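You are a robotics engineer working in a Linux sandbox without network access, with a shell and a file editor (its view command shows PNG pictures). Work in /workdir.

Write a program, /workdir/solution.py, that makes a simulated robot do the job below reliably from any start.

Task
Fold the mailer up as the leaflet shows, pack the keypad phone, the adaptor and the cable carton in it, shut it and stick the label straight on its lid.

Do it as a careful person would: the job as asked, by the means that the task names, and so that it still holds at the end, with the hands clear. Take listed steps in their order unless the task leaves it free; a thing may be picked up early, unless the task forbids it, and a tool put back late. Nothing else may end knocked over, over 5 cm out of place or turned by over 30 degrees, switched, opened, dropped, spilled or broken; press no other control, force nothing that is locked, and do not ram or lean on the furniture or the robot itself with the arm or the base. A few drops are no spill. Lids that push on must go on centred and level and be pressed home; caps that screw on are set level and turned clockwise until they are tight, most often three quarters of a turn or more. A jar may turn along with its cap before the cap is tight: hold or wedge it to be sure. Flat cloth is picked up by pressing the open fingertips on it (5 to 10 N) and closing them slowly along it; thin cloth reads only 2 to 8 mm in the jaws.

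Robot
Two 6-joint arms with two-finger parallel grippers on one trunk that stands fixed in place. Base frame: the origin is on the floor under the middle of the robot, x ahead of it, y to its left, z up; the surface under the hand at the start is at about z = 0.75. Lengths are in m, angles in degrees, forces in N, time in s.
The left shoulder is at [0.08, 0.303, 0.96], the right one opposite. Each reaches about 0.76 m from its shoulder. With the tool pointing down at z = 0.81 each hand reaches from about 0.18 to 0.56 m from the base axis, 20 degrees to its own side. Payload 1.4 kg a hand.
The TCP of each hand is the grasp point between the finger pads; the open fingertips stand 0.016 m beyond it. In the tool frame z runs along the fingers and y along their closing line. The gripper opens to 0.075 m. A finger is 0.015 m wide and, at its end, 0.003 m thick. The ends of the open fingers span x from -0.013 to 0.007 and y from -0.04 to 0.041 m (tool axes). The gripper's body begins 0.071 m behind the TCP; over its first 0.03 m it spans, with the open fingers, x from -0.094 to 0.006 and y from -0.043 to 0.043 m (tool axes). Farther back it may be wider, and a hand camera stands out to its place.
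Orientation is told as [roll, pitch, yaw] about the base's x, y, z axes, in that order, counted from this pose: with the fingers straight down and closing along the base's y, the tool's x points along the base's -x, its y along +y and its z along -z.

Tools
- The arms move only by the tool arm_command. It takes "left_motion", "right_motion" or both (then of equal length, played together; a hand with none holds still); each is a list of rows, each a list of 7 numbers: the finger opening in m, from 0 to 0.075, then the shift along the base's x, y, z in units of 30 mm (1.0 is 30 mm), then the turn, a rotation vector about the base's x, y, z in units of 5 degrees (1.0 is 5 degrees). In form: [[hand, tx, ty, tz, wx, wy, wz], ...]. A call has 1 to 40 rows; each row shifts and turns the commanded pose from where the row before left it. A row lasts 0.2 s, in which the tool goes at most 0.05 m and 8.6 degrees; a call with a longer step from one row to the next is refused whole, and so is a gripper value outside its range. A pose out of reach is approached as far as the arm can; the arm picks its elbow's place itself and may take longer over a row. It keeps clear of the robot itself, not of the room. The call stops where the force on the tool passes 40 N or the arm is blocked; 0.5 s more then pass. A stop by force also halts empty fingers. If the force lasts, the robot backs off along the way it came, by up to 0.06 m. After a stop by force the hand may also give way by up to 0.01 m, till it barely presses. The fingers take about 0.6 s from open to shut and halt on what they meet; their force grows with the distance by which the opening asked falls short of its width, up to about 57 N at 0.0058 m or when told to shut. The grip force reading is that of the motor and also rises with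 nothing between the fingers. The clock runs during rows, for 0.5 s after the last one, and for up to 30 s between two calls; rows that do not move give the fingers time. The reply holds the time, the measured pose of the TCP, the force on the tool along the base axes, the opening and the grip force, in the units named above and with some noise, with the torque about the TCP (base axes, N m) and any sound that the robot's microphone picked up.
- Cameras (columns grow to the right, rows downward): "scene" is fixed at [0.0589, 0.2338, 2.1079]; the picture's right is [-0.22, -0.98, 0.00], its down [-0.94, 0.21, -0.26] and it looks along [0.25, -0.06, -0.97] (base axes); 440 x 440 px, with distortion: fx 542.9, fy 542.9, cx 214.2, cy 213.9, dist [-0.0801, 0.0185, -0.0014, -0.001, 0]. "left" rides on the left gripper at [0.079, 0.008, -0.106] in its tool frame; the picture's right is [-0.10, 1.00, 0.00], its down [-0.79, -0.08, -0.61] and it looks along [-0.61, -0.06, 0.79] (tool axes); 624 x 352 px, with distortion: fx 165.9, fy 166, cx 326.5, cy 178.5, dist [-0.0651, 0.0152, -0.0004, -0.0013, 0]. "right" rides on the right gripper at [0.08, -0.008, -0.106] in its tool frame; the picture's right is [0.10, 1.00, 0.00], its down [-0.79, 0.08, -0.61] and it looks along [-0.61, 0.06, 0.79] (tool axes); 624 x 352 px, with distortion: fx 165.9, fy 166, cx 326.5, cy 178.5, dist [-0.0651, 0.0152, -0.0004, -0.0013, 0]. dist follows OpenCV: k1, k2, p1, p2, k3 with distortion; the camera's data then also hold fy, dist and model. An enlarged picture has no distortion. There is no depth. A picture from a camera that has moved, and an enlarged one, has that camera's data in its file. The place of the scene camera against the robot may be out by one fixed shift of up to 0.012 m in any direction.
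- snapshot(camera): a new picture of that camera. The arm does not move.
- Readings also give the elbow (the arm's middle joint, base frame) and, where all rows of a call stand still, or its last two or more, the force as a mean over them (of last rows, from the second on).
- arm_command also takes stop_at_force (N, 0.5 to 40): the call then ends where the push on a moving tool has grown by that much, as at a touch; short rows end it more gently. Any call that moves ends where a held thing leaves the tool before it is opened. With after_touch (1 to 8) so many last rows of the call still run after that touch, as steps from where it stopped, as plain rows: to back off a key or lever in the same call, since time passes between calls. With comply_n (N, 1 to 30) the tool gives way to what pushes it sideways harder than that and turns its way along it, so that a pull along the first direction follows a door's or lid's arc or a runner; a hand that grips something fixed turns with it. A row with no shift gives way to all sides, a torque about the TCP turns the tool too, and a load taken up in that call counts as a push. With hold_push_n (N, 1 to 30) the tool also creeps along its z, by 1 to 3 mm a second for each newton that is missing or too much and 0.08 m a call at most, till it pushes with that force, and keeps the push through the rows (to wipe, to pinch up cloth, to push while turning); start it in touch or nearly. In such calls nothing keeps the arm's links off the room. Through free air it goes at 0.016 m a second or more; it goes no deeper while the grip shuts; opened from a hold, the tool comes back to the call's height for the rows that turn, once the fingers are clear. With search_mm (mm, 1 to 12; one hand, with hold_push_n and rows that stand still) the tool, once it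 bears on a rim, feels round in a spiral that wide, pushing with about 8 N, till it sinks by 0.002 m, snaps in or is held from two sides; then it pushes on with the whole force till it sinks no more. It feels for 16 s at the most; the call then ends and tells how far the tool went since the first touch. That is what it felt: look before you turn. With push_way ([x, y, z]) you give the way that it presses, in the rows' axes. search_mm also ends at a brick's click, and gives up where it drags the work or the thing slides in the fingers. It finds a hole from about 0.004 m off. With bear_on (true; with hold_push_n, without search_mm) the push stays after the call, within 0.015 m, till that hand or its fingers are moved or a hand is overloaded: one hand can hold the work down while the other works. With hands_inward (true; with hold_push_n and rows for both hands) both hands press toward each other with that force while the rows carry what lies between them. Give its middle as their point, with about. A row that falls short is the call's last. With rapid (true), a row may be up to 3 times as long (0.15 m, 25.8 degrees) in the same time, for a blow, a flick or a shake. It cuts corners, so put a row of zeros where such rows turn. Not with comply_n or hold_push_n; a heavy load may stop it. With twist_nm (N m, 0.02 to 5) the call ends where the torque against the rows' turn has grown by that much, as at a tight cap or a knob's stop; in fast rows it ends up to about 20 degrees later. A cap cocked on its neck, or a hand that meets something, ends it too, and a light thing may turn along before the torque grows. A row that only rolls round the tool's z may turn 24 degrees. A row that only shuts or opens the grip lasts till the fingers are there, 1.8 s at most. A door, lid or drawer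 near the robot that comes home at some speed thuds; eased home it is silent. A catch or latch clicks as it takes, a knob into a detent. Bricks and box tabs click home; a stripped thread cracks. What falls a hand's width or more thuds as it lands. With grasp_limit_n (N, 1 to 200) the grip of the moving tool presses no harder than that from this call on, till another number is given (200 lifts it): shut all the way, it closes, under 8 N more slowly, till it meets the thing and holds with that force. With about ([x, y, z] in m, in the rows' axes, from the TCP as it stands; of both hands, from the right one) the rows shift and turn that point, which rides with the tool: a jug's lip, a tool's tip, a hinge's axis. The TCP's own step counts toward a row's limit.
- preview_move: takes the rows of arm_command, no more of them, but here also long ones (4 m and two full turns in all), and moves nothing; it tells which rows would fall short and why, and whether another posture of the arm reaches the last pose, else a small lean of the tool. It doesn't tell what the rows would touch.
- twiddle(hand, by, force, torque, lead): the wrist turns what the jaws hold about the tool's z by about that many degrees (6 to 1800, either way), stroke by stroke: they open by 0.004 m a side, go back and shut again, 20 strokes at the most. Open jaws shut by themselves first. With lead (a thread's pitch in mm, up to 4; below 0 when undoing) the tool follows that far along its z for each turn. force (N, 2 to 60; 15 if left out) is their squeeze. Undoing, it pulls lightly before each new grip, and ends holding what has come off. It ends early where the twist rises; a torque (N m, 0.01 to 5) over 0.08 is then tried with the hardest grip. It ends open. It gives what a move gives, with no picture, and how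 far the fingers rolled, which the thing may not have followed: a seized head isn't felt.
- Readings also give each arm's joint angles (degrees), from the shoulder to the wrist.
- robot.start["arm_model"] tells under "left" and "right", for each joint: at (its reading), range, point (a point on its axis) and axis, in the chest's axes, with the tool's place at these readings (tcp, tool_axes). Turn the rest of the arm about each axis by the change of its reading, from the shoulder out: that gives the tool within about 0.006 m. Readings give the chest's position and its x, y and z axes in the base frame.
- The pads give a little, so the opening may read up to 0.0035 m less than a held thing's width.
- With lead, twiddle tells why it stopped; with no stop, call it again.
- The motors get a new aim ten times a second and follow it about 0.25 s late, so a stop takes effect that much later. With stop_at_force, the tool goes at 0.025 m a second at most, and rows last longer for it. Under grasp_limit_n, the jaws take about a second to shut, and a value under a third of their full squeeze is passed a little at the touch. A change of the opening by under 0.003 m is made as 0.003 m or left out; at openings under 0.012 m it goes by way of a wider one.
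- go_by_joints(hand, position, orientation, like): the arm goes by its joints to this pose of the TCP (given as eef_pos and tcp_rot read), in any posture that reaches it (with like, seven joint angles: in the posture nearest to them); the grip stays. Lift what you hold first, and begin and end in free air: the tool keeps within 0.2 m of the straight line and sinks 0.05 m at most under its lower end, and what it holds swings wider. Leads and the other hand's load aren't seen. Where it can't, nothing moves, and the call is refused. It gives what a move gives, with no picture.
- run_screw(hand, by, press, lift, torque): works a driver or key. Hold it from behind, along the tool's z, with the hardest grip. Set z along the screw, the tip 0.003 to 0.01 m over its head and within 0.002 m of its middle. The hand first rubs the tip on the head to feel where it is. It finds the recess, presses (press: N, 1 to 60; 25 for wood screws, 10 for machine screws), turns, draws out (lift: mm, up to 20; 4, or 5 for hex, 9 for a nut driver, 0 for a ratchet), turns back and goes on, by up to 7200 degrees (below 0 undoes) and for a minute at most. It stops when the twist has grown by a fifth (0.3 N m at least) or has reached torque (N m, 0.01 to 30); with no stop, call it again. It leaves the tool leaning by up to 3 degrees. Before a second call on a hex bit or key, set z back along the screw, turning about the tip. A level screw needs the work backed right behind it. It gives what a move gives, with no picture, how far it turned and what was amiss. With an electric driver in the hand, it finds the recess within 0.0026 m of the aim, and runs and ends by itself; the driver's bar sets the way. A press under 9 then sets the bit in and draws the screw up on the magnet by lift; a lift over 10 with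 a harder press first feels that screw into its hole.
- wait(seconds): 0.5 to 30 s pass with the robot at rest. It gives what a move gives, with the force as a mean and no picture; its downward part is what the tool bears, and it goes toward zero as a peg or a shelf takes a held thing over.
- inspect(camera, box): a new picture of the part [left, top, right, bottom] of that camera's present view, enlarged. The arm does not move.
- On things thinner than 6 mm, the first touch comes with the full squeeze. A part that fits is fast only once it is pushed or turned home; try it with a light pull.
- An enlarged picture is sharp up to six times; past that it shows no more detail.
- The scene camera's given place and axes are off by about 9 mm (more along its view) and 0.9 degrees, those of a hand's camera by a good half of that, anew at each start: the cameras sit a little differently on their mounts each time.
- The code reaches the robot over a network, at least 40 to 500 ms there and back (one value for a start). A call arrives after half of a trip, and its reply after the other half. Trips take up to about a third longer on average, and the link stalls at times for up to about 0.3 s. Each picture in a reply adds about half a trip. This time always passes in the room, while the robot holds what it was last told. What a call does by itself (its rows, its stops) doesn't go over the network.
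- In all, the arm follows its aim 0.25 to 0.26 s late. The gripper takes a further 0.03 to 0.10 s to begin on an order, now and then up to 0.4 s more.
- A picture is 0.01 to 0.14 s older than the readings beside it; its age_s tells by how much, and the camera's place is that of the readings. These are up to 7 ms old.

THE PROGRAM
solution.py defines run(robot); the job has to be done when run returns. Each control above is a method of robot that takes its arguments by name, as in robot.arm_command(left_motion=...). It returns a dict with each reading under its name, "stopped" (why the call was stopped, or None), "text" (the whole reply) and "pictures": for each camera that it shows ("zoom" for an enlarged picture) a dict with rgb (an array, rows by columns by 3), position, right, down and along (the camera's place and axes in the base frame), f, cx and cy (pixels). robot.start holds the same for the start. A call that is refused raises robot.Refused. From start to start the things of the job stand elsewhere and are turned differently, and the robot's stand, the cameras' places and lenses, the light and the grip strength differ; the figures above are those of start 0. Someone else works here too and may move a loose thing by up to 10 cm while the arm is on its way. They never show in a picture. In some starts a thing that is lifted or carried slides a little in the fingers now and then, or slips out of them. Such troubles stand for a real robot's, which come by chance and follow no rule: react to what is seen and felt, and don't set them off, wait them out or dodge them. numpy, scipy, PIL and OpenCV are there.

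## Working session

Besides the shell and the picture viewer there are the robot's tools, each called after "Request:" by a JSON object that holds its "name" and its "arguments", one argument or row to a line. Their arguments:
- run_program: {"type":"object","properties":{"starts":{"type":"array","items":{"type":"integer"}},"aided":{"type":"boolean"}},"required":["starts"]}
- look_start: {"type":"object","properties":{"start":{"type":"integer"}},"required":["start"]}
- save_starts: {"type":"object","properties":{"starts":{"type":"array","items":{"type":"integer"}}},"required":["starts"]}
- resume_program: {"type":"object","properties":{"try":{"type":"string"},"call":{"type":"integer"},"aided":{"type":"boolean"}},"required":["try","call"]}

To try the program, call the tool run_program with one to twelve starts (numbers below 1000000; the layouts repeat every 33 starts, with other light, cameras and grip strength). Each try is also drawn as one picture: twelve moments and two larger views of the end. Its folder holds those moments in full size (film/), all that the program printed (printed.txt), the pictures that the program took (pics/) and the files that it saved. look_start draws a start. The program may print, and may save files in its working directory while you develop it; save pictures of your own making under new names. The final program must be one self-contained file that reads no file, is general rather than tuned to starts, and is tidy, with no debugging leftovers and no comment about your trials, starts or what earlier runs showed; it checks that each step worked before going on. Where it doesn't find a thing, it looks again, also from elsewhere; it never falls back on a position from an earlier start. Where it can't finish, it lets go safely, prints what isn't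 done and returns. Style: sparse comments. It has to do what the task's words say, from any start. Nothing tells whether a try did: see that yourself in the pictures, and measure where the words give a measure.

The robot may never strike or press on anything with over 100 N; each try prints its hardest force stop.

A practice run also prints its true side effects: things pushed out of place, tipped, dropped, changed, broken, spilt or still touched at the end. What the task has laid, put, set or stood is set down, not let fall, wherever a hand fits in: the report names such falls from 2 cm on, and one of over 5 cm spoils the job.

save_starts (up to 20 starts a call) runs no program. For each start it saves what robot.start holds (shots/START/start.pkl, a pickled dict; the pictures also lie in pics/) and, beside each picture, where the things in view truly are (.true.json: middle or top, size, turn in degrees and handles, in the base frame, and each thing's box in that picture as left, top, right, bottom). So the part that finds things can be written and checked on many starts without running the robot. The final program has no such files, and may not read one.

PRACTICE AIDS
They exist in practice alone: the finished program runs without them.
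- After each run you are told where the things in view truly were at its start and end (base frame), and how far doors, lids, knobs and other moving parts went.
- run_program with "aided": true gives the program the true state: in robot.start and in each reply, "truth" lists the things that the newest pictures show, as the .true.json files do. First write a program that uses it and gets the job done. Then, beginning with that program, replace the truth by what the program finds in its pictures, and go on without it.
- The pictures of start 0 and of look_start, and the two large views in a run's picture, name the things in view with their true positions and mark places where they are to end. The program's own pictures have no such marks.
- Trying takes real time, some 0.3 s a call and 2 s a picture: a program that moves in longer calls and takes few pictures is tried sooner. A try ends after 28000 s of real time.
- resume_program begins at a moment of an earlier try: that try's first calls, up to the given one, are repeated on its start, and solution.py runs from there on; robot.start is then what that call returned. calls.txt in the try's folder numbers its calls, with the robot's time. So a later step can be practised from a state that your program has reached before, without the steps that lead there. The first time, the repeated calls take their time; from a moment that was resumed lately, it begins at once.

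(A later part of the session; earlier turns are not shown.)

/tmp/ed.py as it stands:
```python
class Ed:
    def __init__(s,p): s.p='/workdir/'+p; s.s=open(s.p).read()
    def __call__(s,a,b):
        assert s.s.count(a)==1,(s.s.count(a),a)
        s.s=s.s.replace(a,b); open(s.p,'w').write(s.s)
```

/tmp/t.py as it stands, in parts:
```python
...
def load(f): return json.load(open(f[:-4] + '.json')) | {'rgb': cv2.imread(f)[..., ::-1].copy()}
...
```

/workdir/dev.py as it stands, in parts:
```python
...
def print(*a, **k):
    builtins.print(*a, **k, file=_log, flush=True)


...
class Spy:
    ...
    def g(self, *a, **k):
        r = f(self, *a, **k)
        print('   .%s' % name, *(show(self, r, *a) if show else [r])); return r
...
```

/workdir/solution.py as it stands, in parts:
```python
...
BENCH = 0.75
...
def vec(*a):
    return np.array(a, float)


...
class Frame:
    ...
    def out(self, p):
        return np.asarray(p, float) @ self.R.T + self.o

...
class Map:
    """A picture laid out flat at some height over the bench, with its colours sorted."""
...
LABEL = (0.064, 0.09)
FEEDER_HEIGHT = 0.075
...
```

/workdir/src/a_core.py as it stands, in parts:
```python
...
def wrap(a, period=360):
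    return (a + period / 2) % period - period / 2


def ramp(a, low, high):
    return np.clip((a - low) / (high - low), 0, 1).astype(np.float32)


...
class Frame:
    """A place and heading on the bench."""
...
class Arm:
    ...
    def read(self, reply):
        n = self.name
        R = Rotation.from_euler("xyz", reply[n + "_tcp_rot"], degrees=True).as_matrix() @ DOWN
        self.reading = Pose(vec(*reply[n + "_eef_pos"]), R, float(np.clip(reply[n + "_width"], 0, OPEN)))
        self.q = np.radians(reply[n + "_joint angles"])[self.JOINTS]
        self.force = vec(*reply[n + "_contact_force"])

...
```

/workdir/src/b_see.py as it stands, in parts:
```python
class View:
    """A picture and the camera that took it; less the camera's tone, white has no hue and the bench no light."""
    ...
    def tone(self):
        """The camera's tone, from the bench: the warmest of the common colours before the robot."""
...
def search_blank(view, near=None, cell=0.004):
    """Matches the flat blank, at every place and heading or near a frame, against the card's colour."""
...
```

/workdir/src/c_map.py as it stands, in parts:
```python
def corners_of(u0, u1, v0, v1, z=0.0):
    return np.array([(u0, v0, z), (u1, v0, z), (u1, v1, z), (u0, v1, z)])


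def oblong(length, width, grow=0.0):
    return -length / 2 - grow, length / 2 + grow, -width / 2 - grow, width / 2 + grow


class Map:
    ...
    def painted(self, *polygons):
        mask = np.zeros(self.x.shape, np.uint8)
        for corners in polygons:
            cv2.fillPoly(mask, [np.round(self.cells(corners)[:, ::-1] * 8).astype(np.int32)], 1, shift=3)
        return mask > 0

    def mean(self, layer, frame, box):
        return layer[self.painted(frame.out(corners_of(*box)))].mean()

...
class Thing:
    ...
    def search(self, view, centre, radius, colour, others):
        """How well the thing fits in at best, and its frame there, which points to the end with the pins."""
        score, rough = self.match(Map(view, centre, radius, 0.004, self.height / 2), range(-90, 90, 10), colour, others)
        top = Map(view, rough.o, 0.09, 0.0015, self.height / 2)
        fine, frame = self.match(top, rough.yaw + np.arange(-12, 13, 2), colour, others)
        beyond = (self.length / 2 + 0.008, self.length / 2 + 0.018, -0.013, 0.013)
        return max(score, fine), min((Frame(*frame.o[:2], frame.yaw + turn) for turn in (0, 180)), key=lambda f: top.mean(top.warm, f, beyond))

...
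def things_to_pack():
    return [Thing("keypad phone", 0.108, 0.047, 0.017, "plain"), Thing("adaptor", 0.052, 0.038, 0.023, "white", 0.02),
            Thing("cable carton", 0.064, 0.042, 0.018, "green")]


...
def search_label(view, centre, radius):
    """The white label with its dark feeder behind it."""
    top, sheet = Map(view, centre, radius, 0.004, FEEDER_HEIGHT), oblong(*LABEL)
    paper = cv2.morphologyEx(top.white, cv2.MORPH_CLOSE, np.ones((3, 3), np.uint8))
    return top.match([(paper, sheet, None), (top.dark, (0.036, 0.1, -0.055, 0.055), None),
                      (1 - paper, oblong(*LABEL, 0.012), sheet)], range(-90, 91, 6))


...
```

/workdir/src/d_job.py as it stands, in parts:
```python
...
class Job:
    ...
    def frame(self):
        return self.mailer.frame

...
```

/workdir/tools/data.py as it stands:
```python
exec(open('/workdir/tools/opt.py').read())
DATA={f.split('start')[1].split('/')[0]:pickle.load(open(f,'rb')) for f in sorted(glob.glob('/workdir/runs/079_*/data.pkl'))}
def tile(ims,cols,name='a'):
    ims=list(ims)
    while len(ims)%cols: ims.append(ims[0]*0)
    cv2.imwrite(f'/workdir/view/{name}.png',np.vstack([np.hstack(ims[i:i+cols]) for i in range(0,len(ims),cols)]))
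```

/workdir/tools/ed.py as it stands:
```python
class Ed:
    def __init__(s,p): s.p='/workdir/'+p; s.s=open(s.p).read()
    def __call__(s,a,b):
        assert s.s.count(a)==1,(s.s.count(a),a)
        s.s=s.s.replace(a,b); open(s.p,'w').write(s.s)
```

View /workdir/view/a.png

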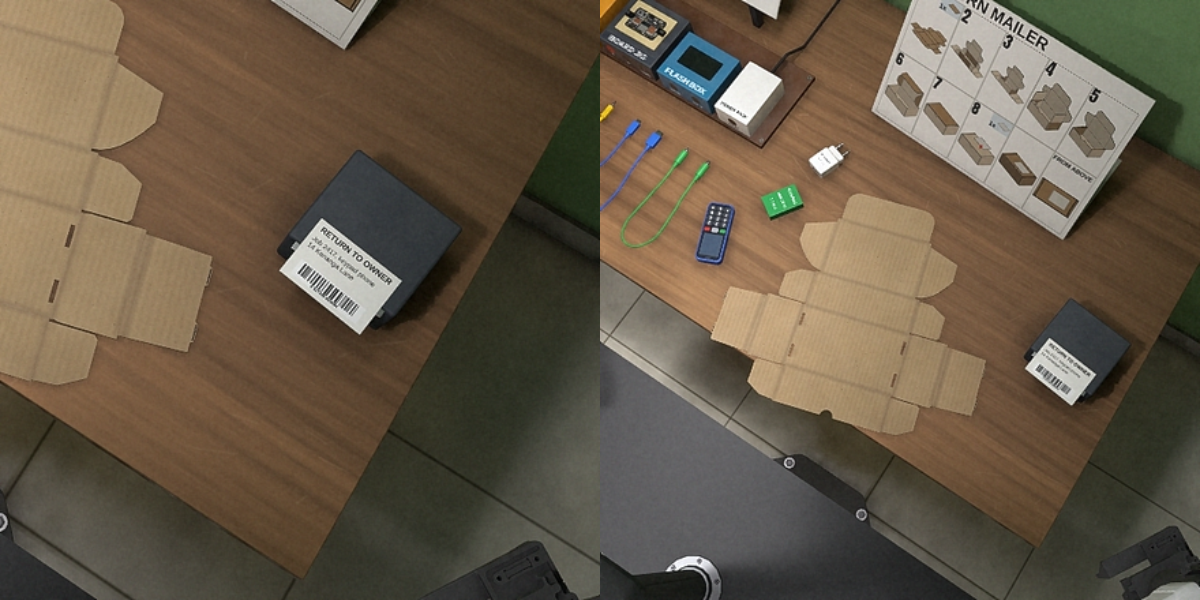

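Request:
{"name": "save_starts", "arguments": {
  "starts": [200,201,202,203,204,205,206,207,208,209,210,211,212,213,214,215,216,217,218,219]
}}

```text
shots/200: start.pkl, pics/000_scene.true.json, pics/000_right.true.json, pics/000_left.true.json
shots/201: start.pkl, pics/000_scene.true.json, pics/000_right.true.json, pics/000_left.true.json
shots/202: start.pkl, pics/000_scene.true.json, pics/000_right.true.json, pics/000_left.true.json
shots/203: start.pkl, pics/000_scene.true.json, pics/000_right.true.json, pics/000_left.true.json
shots/204: start.pkl, pics/000_scene.true.json, pics/000_right.true.json, pics/000_left.true.json
shots/205: start.pkl, pics/000_scene.true.json, pics/000_right.true.json, pics/000_left.true.json
shots/206: start.pkl, pics/000_scene.true.json, pics/000_right.true.json, pics/000_left.true.json
shots/207: start.pkl, pics/000_scene.true.json, pics/000_right.true.json, pics/000_left.true.json
shots/208: start.pkl, pics/000_scene.true.json, pics/000_right.true.json, pics/000_left.true.json
shots/209: start.pkl, pics/000_scene.true.json, pics/000_right.true.json, pics/000_left.true.json
shots/210: start.pkl, pics/000_scene.true.json, pics/000_right.true.json, pics/000_left.true.json
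shots/211: start.pkl, pics/000_scene.true.json, pics/000_right.true.json, pics/000_left.true.json
shots/212: start.pkl, pics/000_scene.true.json, pics/000_right.true.json, pics/000_left.true.json
shots/213: start.pkl, pics/000_scene.true.json, pics/000_right.true.json, pics/000_left.true.json
shots/214: start.pkl, pics/000_scene.true.json, pics/000_right.true.json, pics/000_left.true.json
shots/215: start.pkl, pics/000_scene.true.json, pics/000_right.true.json, pics/000_left.true.json
shots/216: start.pkl, pics/000_scene.true.json, pics/000_right.true.json, pics/000_left.true.json
shots/217: start.pkl, pics/000_scene.true.json, pics/000_right.true.json, pics/000_left.true.json
shots/218: start.pkl, pics/000_scene.true.json, pics/000_right.true.json, pics/000_left.true.json
shots/219: start.pkl, pics/000_scene.true.json, pics/000_right.true.json, pics/000_left.true.json
```

Request:
{"name": "save_starts", "arguments": {
  "starts": [220,221,222,223,224,225,226,227,228,229,230,231,232,233,234,235,236,237,238,239]
}}

```text
shots/220: start.pkl, pics/000_scene.true.json, pics/000_right.true.json, pics/000_left.true.json
shots/221: start.pkl, pics/000_scene.true.json, pics/000_right.true.json, pics/000_left.true.json
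shots/222: start.pkl, pics/000_scene.true.json, pics/000_right.true.json, pics/000_left.true.json
shots/223: start.pkl, pics/000_scene.true.json, pics/000_right.true.json, pics/000_left.true.json
shots/224: start.pkl, pics/000_scene.true.json, pics/000_right.true.json, pics/000_left.true.json
shots/225: start.pkl, pics/000_scene.true.json, pics/000_right.true.json, pics/000_left.true.json
shots/226: start.pkl, pics/000_scene.true.json, pics/000_right.true.json, pics/000_left.true.json
shots/227: start.pkl, pics/000_scene.true.json, pics/000_right.true.json, pics/000_left.true.json
shots/228: start.pkl, pics/000_scene.true.json, pics/000_right.true.json, pics/000_left.true.json
shots/229: start.pkl, pics/000_scene.true.json, pics/000_right.true.json, pics/000_left.true.json
shots/230: start.pkl, pics/000_scene.true.json, pics/000_right.true.json, pics/000_left.true.json
shots/231: start.pkl, pics/000_scene.true.json, pics/000_right.true.json, pics/000_left.true.json
shots/232: start.pkl, pics/000_scene.true.json, pics/000_right.true.json, pics/000_left.true.json
shots/233: start.pkl, pics/000_scene.true.json, pics/000_right.true.json, pics/000_left.true.json
shots/234: start.pkl, pics/000_scene.true.json, pics/000_right.true.json, pics/000_left.true.json
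shots/235: start.pkl, pics/000_scene.true.json, pics/000_right.true.json, pics/000_left.true.json
shots/236: start.pkl, pics/000_scene.true.json, pics/000_right.true.json, pics/000_left.true.json
shots/237: start.pkl, pics/000_scene.true.json, pics/000_right.true.json, pics/000_left.true.json
shots/238: start.pkl, pics/000_scene.true.json, pics/000_right.true.json, pics/000_left.true.json
shots/239: start.pkl, pics/000_scene.true.json, pics/000_right.true.json, pics/000_left.true.json
```

```bash
cd /workdir && cat tools/env.py; python3 -c "
import json;d=json.load(open('shots/6/pics/000_scene.true.json'));d=d if isinstance(d,list) else list(d.values())[0]
for t in d: print(t['name'],t.get('centre'),t.get('yaw'),t.get('size'))" | head -40
```

```text
import sys,pickle,time,glob; sys.path.insert(0,'/workdir/tools')
exec(''.join(open(f).read() for f in sorted(glob.glob('/workdir/src/*.py'))))
np.set_printoptions(precision=3,suppress=True,linewidth=200)
START=pickle.load(open('/workdir/shots/22/start.pkl','rb'))Traceback (most recent call last):
  File "<string>", line 3, in <module>
    for t in d: print(t['name'],t.get('centre'),t.get('yaw'),t.get('size'))
             ^
TypeError: 'float' object is not iterable
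```

```bash
cd /workdir && cat > tools/t_percept.py <<'EOF'
exec(open('/workdir/tools/env.py').read())
import json,os
def truth(s):
    d=json.load(open(f'/workdir/shots/{s}/pics/000_scene.true.json')); d=d if isinstance(d,list) else next(v for v in d.values() if isinstance(v,list) and isinstance(v[0],dict))
    return {t['name']:t for t in d}
def scene(s):
    p=pickle.load(open(f'/workdir/shots/{s}/start.pkl','rb'))['pictures']['scene']; return View(p,View(p).tone())
ALL=sorted(map(int,os.listdir('/workdir/shots')))
EOF
cat > /tmp/t1.py <<'EOF'
exec(open('/workdir/tools/t_percept.py').read())
rows=[]
for s in ALL:
    v,T=scene(s),truth(s); t=T['label']; F=Frame(*t['centre'][:2],t['yaw']+90)
    c=vec(.5,-.27,BENCH); sc,f=search_label(v,c,.28)
    top=Map(v,F.o,.14,.004,FEEDER_HEIGHT); g=f if np.linalg.norm(f.o-F.o)<.04 else F
    lab=top.light[top.painted(g.out(corners_of(*oblong(*LABEL,-.006))))]; fe=top.light[top.painted(g.out(corners_of(.045,.09,-.045,.045)))]
    rows.append((sc,s,np.linalg.norm(f.o-F.o)*1000,wrap(f.yaw-F.yaw),np.percentile(lab,70),np.median(fe),top.mean(top.plain,g,(.045,.09,-.045,.045)),top.mean(top.plain,g,oblong(*LABEL,-.006))))
for r in sorted(rows)[:14]+sorted(rows)[-2:]: print('%.2f start %d err %.0f yaw %.0f label light %.2f feeder %.2f plain %.2f %.2f'%r)
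R=np.array(rows); print(R.min(0),R.max(0))
EOF
python3 /tmp/t1.py
```

```text
0.63 start 231 err 8 yaw -3 label light 0.85 feeder -0.07 plain 0.95 1.00
0.66 start 15 err 22 yaw -5 label light 0.86 feeder -0.18 plain 0.95 1.00
0.66 start 203 err 154 yaw 94 label light 0.90 feeder -0.25 plain 0.95 1.00
0.66 start 206 err 29 yaw -4 label light 0.83 feeder -0.19 plain 0.92 1.00
0.66 start 213 err 25 yaw -5 label light 0.89 feeder -0.22 plain 0.93 1.00
0.68 start 226 err 16 yaw -2 label light 0.85 feeder -0.25 plain 0.91 1.00
0.72 start 212 err 26 yaw -1 label light 0.88 feeder -0.26 plain 0.94 1.00
0.73 start 8 err 17 yaw -4 label light 0.94 feeder -0.26 plain 0.89 1.00
0.73 start 202 err 129 yaw 78 label light -0.44 feeder -0.17 plain 0.95 0.99
0.73 start 30 err 17 yaw -2 label light 0.89 feeder -0.25 plain 0.91 1.00
0.73 start 227 err 16 yaw 1 label light 0.87 feeder -0.26 plain 0.91 1.00
0.73 start 28 err 26 yaw -2 label light 0.80 feeder -0.26 plain 0.91 1.00
0.73 start 14 err 10 yaw -1 label light 0.81 feeder -0.24 plain 0.90 1.00
0.75 start 230 err 2 yaw -3 label light 0.78 feeder -0.28 plain 0.87 1.00
0.94 start 233 err 31 yaw 1 label light 0.47 feeder -0.65 plain 0.93 1.00
0.94 start 2 err 21 yaw 1 label light 0.47 feeder -0.65 plain 0.96 1.00
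[   0.631    0.       2.236 -108.      -0.439   -0.729    0.497    0.897] [  0.944 239.    154.379 102.      0.942  -0.072   1.      1.   ]
```

```bash
cd /workdir && python3 - <<'EOF'
exec(open('/workdir/tools/ed.py').read()); r=Ed('src/c_map.py')
r('''        self.dark = self.plain * ramp(self.light, -0.15, -0.4)
''','''        self.dark = self.plain * ramp(self.light, 0.25, 0.05)
''')
r('''    paper = cv2.morphologyEx(top.white, cv2.MORPH_CLOSE''','''    paper = cv2.morphologyEx(top.plain - top.dark, cv2.MORPH_CLOSE''')
EOF
python3 /tmp/t1.py; cat > /tmp/t2.py <<'EOF'
exec(open('/workdir/tools/t_percept.py').read())
for s in ALL:
    v,T=scene(s),truth(s); things=things_to_pack(); out=[]
    sc,m=search_blank(v); F=Frame(*T['mailer']['centre'][:2],T['mailer']['yaw']+90); off=m.frame.o-F.o
    if sc<.62 or abs(wrap(m.frame.yaw-F.yaw))>6: out.append('blank %.2f %.0f'%(sc,wrap(m.frame.yaw-F.yaw)))
    for th in things:
        t=T.get(th.name)
        if not t: out.append(th.name+' hidden'); continue
        sc,f=th.search(v,vec(.48,.28,BENCH),.3,th.colour,[o for o in things if o is not th]); e=np.linalg.norm((f.o-off-t['centre'])[:2])*1000
        if sc<.8 or e>30:
            s2,f2=th.search(v,vec(.48,.28,BENCH),.3,'cold',[o for o in things if o is not th])
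            out.append('%s %.2f e%.0f cold %.2f e%.0f'%(th.name[:3],sc,e,s2,np.linalg.norm((f2.o-off-t['centre'])[:2])*1000))
        th.frame=Frame(*(t['centre']+off*(1,1,0))[:2],t['yaw']+90) if e>30 else f
    if out: print(s,out)
EOF
python3 /tmp/t2.py
```

```text
0.79 start 31 err 123 yaw 44 label light 0.62 feeder -0.47 plain 0.83 1.00
0.81 start 224 err 193 yaw 60 label light 0.82 feeder -0.58 plain 0.85 1.00
0.82 start 21 err 112 yaw 31 label light 0.37 feeder -0.68 plain 0.84 0.86
0.83 start 202 err 138 yaw 48 label light -0.44 feeder -0.17 plain 0.95 0.99
0.83 start 235 err 109 yaw 54 label light -0.29 feeder -0.56 plain 0.99 1.00
0.83 start 203 err 15 yaw 4 label light 0.87 feeder -0.24 plain 0.96 1.00
0.83 start 229 err 67 yaw 50 label light -0.34 feeder -0.18 plain 0.99 0.99
0.83 start 12 err 117 yaw 50 label light 0.48 feeder -0.56 plain 0.86 0.95
0.83 start 217 err 65 yaw 17 label light -0.13 feeder -0.59 plain 0.91 1.00
0.83 start 1 err 87 yaw 55 label light -0.35 feeder -0.73 plain 0.73 1.00
0.84 start 26 err 12 yaw 0 label light 0.59 feeder -0.70 plain 0.76 1.00
0.84 start 219 err 21 yaw 1 label light 0.42 feeder -0.67 plain 0.93 1.00
0.85 start 223 err 33 yaw 6 label light 0.38 feeder -0.61 plain 0.80 0.99
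0.85 start 200 err 48 yaw -77 label light -0.28 feeder -0.62 plain 0.87 1.00
0.95 start 207 err 5 yaw -1 label light 0.60 feeder -0.51 plain 0.91 1.00
0.95 start 22 err 3 yaw -2 label light 0.65 feeder -0.56 plain 0.93 1.00
[  0.792   0.      2.236 -77.     -0.439  -0.729   0.497   0.858] [  0.949 239.    192.676  60.      0.945  -0.066   0.992   1.   ]
0 ['key 0.77 e14 cold 0.82 e307', 'ada 0.81 e132 cold 0.84 e199']
5 ['blank 0.59 1', 'ada 0.83 e109 cold 0.86 e232']
6 ['key 0.75 e256 cold 0.75 e256', 'cab 0.74 e2 cold 0.78 e253']
7 ['key 0.78 e348 cold 0.78 e174']
8 ['key 0.82 e170 cold 0.82 e170']
9 ['blank 0.59 1', 'key 0.75 e326 cold 0.75 e326', 'ada 0.76 e170 cold 0.77 e96', 'cab 0.77 e5 cold 0.80 e6']
10 ['key 0.80 e4 cold 0.82 e4', 'cab 0.71 e18 cold 0.81 e6']
11 ['key 0.79 e8 cold 0.81 e8', 'cab 0.77 e7 cold 0.79 e144']
14 ['key 0.79 e8 cold 0.80 e132']
15 ['key 0.76 e340 cold 0.76 e340', 'cab 0.70 e15 cold 0.79 e177']
19 ['key 0.75 e397 cold 0.79 e186']
22 ['blank 0.54 -2']
23 ['blank 0.53 2', 'ada 0.78 e196 cold 0.86 e178']
24 ['blank 0.57 -1', 'key 0.79 e11 cold 0.81 e11', 'cab 0.50 e306 cold 0.78 e132']
25 ['blank 0.51 0', 'key 0.75 e18 cold 0.75 e18', 'ada 0.81 e151 cold 0.83 e148', 'cab 0.50 e307 cold 0.79 e187']
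27 ['blank 0.56 1']
28 ['key 0.75 e139 cold 0.82 e254', 'ada 0.80 e8 cold 0.86 e168']
29 ['blank 0.59 -2', 'key 0.79 e8 cold 0.81 e323', 'ada 0.81 e122 cold 0.86 e169']
30 ['blank 0.60 0', 'key 0.74 e290 cold 0.81 e207', 'ada 0.76 e119 cold 0.86 e169']
31 ['cab 0.67 e225 cold 0.77 e275']
202 ['blank 0.62 -2', 'key 0.76 e410 cold 0.76 e116']
203 ['blank 0.61 1', 'cab 0.79 e2 cold 0.81 e9']
204 ['key 0.75 e258 cold 0.77 e116', 'cab 0.72 e13 cold 0.82 e8']
206 ['blank 0.62 1', 'key 0.77 e234 cold 0.78 e20']
207 ['key 0.75 e378 cold 0.81 e198', 'ada 0.77 e166 cold 0.84 e88']
209 ['key 0.79 e228 cold 0.80 e139']
210 ['blank 0.60 0']
211 ['blank 0.58 0']
212 ['key 0.80 e174 cold 0.80 e174', 'cab 0.79 e3 cold 0.80 e4']
213 ['key 0.77 e323 cold 0.77 e323', 'cab 0.60 e24 cold 0.75 e347']
214 ['key 0.74 e75 cold 0.79 e155']
215 ['ada 0.86 e105 cold 0.86 e203']
217 ['key 0.76 e461 cold 0.80 e167']
218 ['key 0.75 e279 cold 0.81 e194']
220 ['blank 0.61 2', 'key 0.75 e150 cold 0.80 e319']
221 ['blank 0.48 -2', 'key 0.76 e489 cold 0.77 e334']
222 ['cab 0.55 e160 cold 0.79 e135']
223 ['blank 0.62 0']
224 ['blank 0.60 1', 'key 0.77 e307 cold 0.77 e307', 'ada 0.77 e12 cold 0.86 e276', 'cab 0.50 e497 cold 0.80 e341']
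225 ['blank 0.51 1', 'key 0.79 e8 cold 0.79 e8', 'ada 0.75 e119 cold 0.81 e120', 'cab 0.62 e22 cold 0.79 e8']
226 ['key 0.77 e131 cold 0.82 e241', 'ada 0.77 e14 cold 0.86 e165']
227 ['key 0.79 e198 cold 0.81 e320']
228 ['blank 0.54 0', 'key 0.80 e265 cold 0.80 e224', 'ada 0.77 e162 cold 0.86 e174']
229 ['cab 0.78 e5 cold 0.80 e7']
230 ['key 0.76 e303 cold 0.80 e190', 'ada 0.76 e127 cold 0.86 e140']
231 ['key 0.76 e426 cold 0.82 e311', 'ada 0.80 e121 cold 0.85 e201']
232 ['key 0.78 e2 cold 0.85 e2', 'cab 0.61 e318 cold 0.75 e142']
235 ['blank 0.56 -2', 'key 0.77 e430 cold 0.80 e150', 'ada 0.80 e8 cold 0.88 e223']
236 ['ada 0.81 e93 cold 0.86 e233']
239 ['blank 0.56 1', 'key 0.76 e321 cold 0.77 e333']
```

```bash
cd /workdir && sed -n 1,30p tools/t_room.py; ls runs | grep -E "^0(79|8[0-9])" | tr '\n' ' '
```

```text
exec(open('/workdir/tools/data.py').read())
def setup(d):
    tone=View(d['start']['pictures']['scene']).tone(); V=lambda k:View(d[k]['pic'],tone)
    v=V('scene'); o=V('over'); sc,m=search_blank(o)
    x,_,share=fit_outline(lambda x:([o],m.varied(x)),vec(.02,.02,.1),(6,4,3)); m=m.varied(x)
    T=things_to_pack(); out='%.2f %.2f'%(sc,share)
    for t in T:
        s0,f=t.search(v,vec(.48,.1),.5); s,t.frame=t.refine(v,f); out+=' %.2f'%s0
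    s,L=search_label(v,vec(.5,-.1),.5); out+=' L%.2f'%s
    return v,m,T,L,out
def draw(v,room,m,T,frames,way,moved,k,extra=()):
    t=room.top; px=v.project(np.dstack([t.x,t.y,t.x*0+BENCH])); im=v.sample(v.rgb,px)[...,::-1].copy()
    im[room.low<0]=im[room.low<0]//2+np.uint8((100,0,0)); im[room.tall<0]=im[room.tall<0]//2+np.uint8((0,0,100)); im[t.x<room.edge]//=3
    im=cv2.resize(im,None,fx=3,fy=3); P=lambda Q:np.round(t.cells(Q)[:,::-1]*3+1).astype(np.int32)
    for (n,f),c in zip(frames.items(),((255,0,255),(0,255,255),(0,255,0),(255,255,0))):
        for b in STAGES[n].low: cv2.polylines(im,[P(Frame(*f).out(corners_of(*b)))],1,c)
    cv2.polylines(im,[P(np.array([Frame(*f).out(MIDDLE) for f in way]))],0,(255,255,255),2)
    for x in moved: cv2.polylines(im,[P(x.frame.out(corners_of(*x.box())))],1,(0,0,255),2)
    for x,f in extra: cv2.polylines(im,[P(f.out(corners_of(*x.box())))],1,(255,255,255),2)
    im=im[::-1,::-1][140:590,60:660].copy(); cv2.putText(im,k,(5,20),0,.7,(0,255,255),2); return im
if sys.argv[0]=='t_room.py':
  ims=[]
  for k,d in DATA.items():
    v,m,T,L,out=setup(d); t0=time.time(); room=Room(v,m,T,L); c,frames,way,moved=room.plan(m.frame,T)
    print(k,out,'edge %.3f cost %.1f'%(room.edge,c),*['(%.3f %.2f %d)'%tuple(f) for f in frames.values()],[t.name[:3] for t in moved],len(way),'gap %.0f'%(1000*room.gap(room.low,way,BLANK)[1:].min()),'%.1fs'%(time.time()-t0))
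    need=room.needed(frames,way); ex=[]; old=[copy.copy(t) for t in moved]
    for t in moved:
        c,f=room.spots(t,need,[o for o in T if o is not t])[0]; t.frame=f; ex.append((t,f)); print('      ',t.name,'%.1f'%c,f.o[:2],f.yaw)
    ims.append(draw(v,room,m,T,frames,way,old,k,ex))
  tile(ims,3)
079_start101 079_start103 079_start104 079_start108 079_start109 079_start116 079_start118 079_start119 079_start120 079_start125 079_start127 079_start131 080_start101 080_start108 080_start119 080_start127 080_start131 080_start22 081_start22 082_start22 083_start22 084_start22 085_start0 085_start11 085_start119 085_start127 085_start131 085_start17 085_start2 085_start22 085_start4 085_start5 086_start22 087_start0 087_start108 087_start109 087_start11 087_start119 087_start127 087_start131 087_start17 087_start2 087_start22 087_start4 087_start5 088_start1 088_start10 088_start12 088_start13 088_start131 088_start17 088_start22 088_start3 088_start4 088_start6 088_start7 088_start8 
```

```bash
cd /workdir && cat >> tools/t_percept.py <<'EOF'
def pic(f): return json.load(open(f[:-4]+'.json'))|{'rgb':cv2.imread(f)[...,::-1].copy()}
def parked_views(pat='0[789]*'):
    seen=set()
    for d in sorted(glob.glob('/workdir/runs/'+pat)):
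        s=int(d.split('start')[1]); fs=sorted(glob.glob(d+'/pics/*_scene.png'))
        if s in seen or len(fs)<2 or int(d.split('/')[-1][:3])<79 or int(os.path.basename(fs[1])[:3])>40: continue
        seen.add(s); yield s,View(pic(fs[1]),View(pic(fs[0])).tone()),truth(s%33)
EOF
cat > /tmp/t3.py <<'EOF'
exec(open('/workdir/tools/t_percept.py').read())
def feats(th,v,f,colour):
    top=Map(v,f.o,.09,.0015,th.height/2); L,W=th.length/2,th.width/2
    sides=[top.mean(top.warm,f,b) for b in ((-L,L,W+.008,W+.018),(-L,L,-W-.018,-W-.008),(L+.008+th.pins,L+.018+th.pins,-W,W),(-L-.018,-L-.008,-W,W))]
    return top.mean(getattr(top,colour),f,oblong(th.length,th.width,-.004)),min(sides)
good,bad=[],[]
for s,v,T,kind in [(*x,'p') for x in parked_views()]+[(s,scene(s),truth(s),'s') for s in ALL[::2]]:
    things=things_to_pack(); sc,m=search_blank(v); F=Frame(*T['mailer']['centre'][:2],T['mailer']['yaw']+90); off=(m.frame.o-F.o)*(1,1,0)
    for th in things: th.frame=Frame(*(T[th.name]['centre']+off)[:2],T[th.name]['yaw']+90)
    for th in things:
        for colour in (th.colour,'cold'):
            sc,f=th.search(v,vec(.48,.28,BENCH),.3,colour,[o for o in things if o is not th]); e=np.linalg.norm(f.o-th.frame.o)*1000
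            row=(s,th.name[:3],colour,sc,*feats(th,v,f,colour))
            if e>35: bad.append(row+(kind,))
            elif kind=='p': good.append(row+(kind,))
for n in ('key','ada','cab'):
  for cold in (0,1):
    G=np.array([r[3:6] for r in good if r[1]==n and (r[2]=='cold')==cold]); B=np.array([r[3:6] for r in bad if r[1]==n and (r[2]=='cold')==cold])
    print(n,cold,'good',len(G),np.sort(G,0)[:3].T.round(2).tolist(),'bad',len(B),np.sort(B,0)[-3:].T.round(2).tolist() if len(B) else '')
print([r for r in bad if r[-1]=='p'])
EOF
python3 /tmp/t3.py
```

```text
key 0 good 26 [[0.8399999737739563, 0.8500000238418579, 0.8500000238418579], [0.9100000262260437, 0.9200000166893005, 0.9200000166893005], [0.5299999713897705, 0.6800000071525574, 0.8899999856948853]] bad 13 [[0.7900000214576721, 0.7900000214576721, 0.8199999928474426], [0.9900000095367432, 1.0, 1.0], [0.1599999964237213, 0.20000000298023224, 1.0]]
key 1 good 26 [[0.8700000047683716, 0.8700000047683716, 0.8700000047683716], [0.9700000286102295, 0.9700000286102295, 0.9700000286102295], [0.5299999713897705, 0.6800000071525574, 0.8899999856948853]] bad 13 [[0.7799999713897705, 0.7900000214576721, 0.8199999928474426], [1.0, 1.0, 1.0], [0.07999999821186066, 0.14000000059604645, 0.1599999964237213]]
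ada 0 good 26 [[0.8899999856948853, 0.8999999761581421, 0.8999999761581421], [1.0, 1.0, 1.0], [0.9599999785423279, 0.9900000095367432, 1.0]] bad 6 [[0.800000011920929, 0.8100000023841858, 0.8600000143051147], [1.0, 1.0, 1.0], [0.07999999821186066, 0.14000000059604645, 0.25999999046325684]]
ada 1 good 26 [[0.8899999856948853, 0.8999999761581421, 0.8999999761581421], [1.0, 1.0, 1.0], [0.9599999785423279, 0.9900000095367432, 1.0]] bad 7 [[0.8100000023841858, 0.8600000143051147, 0.8799999952316284], [1.0, 1.0, 1.0], [0.03999999910593033, 0.25999999046325684, 0.4399999976158142]]
cab 0 good 26 [[0.8299999833106995, 0.8399999737739563, 0.8500000238418579], [0.9800000190734863, 1.0, 1.0], [0.8899999856948853, 0.9300000071525574, 0.9599999785423279]] bad 1 [[0.5], [0.0], [1.0]]
cab 1 good 26 [[0.8299999833106995, 0.8500000238418579, 0.8500000238418579], [1.0, 1.0, 1.0], [0.9300000071525574, 0.9399999976158142, 0.949999988079071]] bad 4 [[0.7799999713897705, 0.7799999713897705, 0.8500000238418579], [0.9800000190734863, 1.0, 1.0], [0.0, 0.009999999776482582, 0.4099999964237213]]
[]
```

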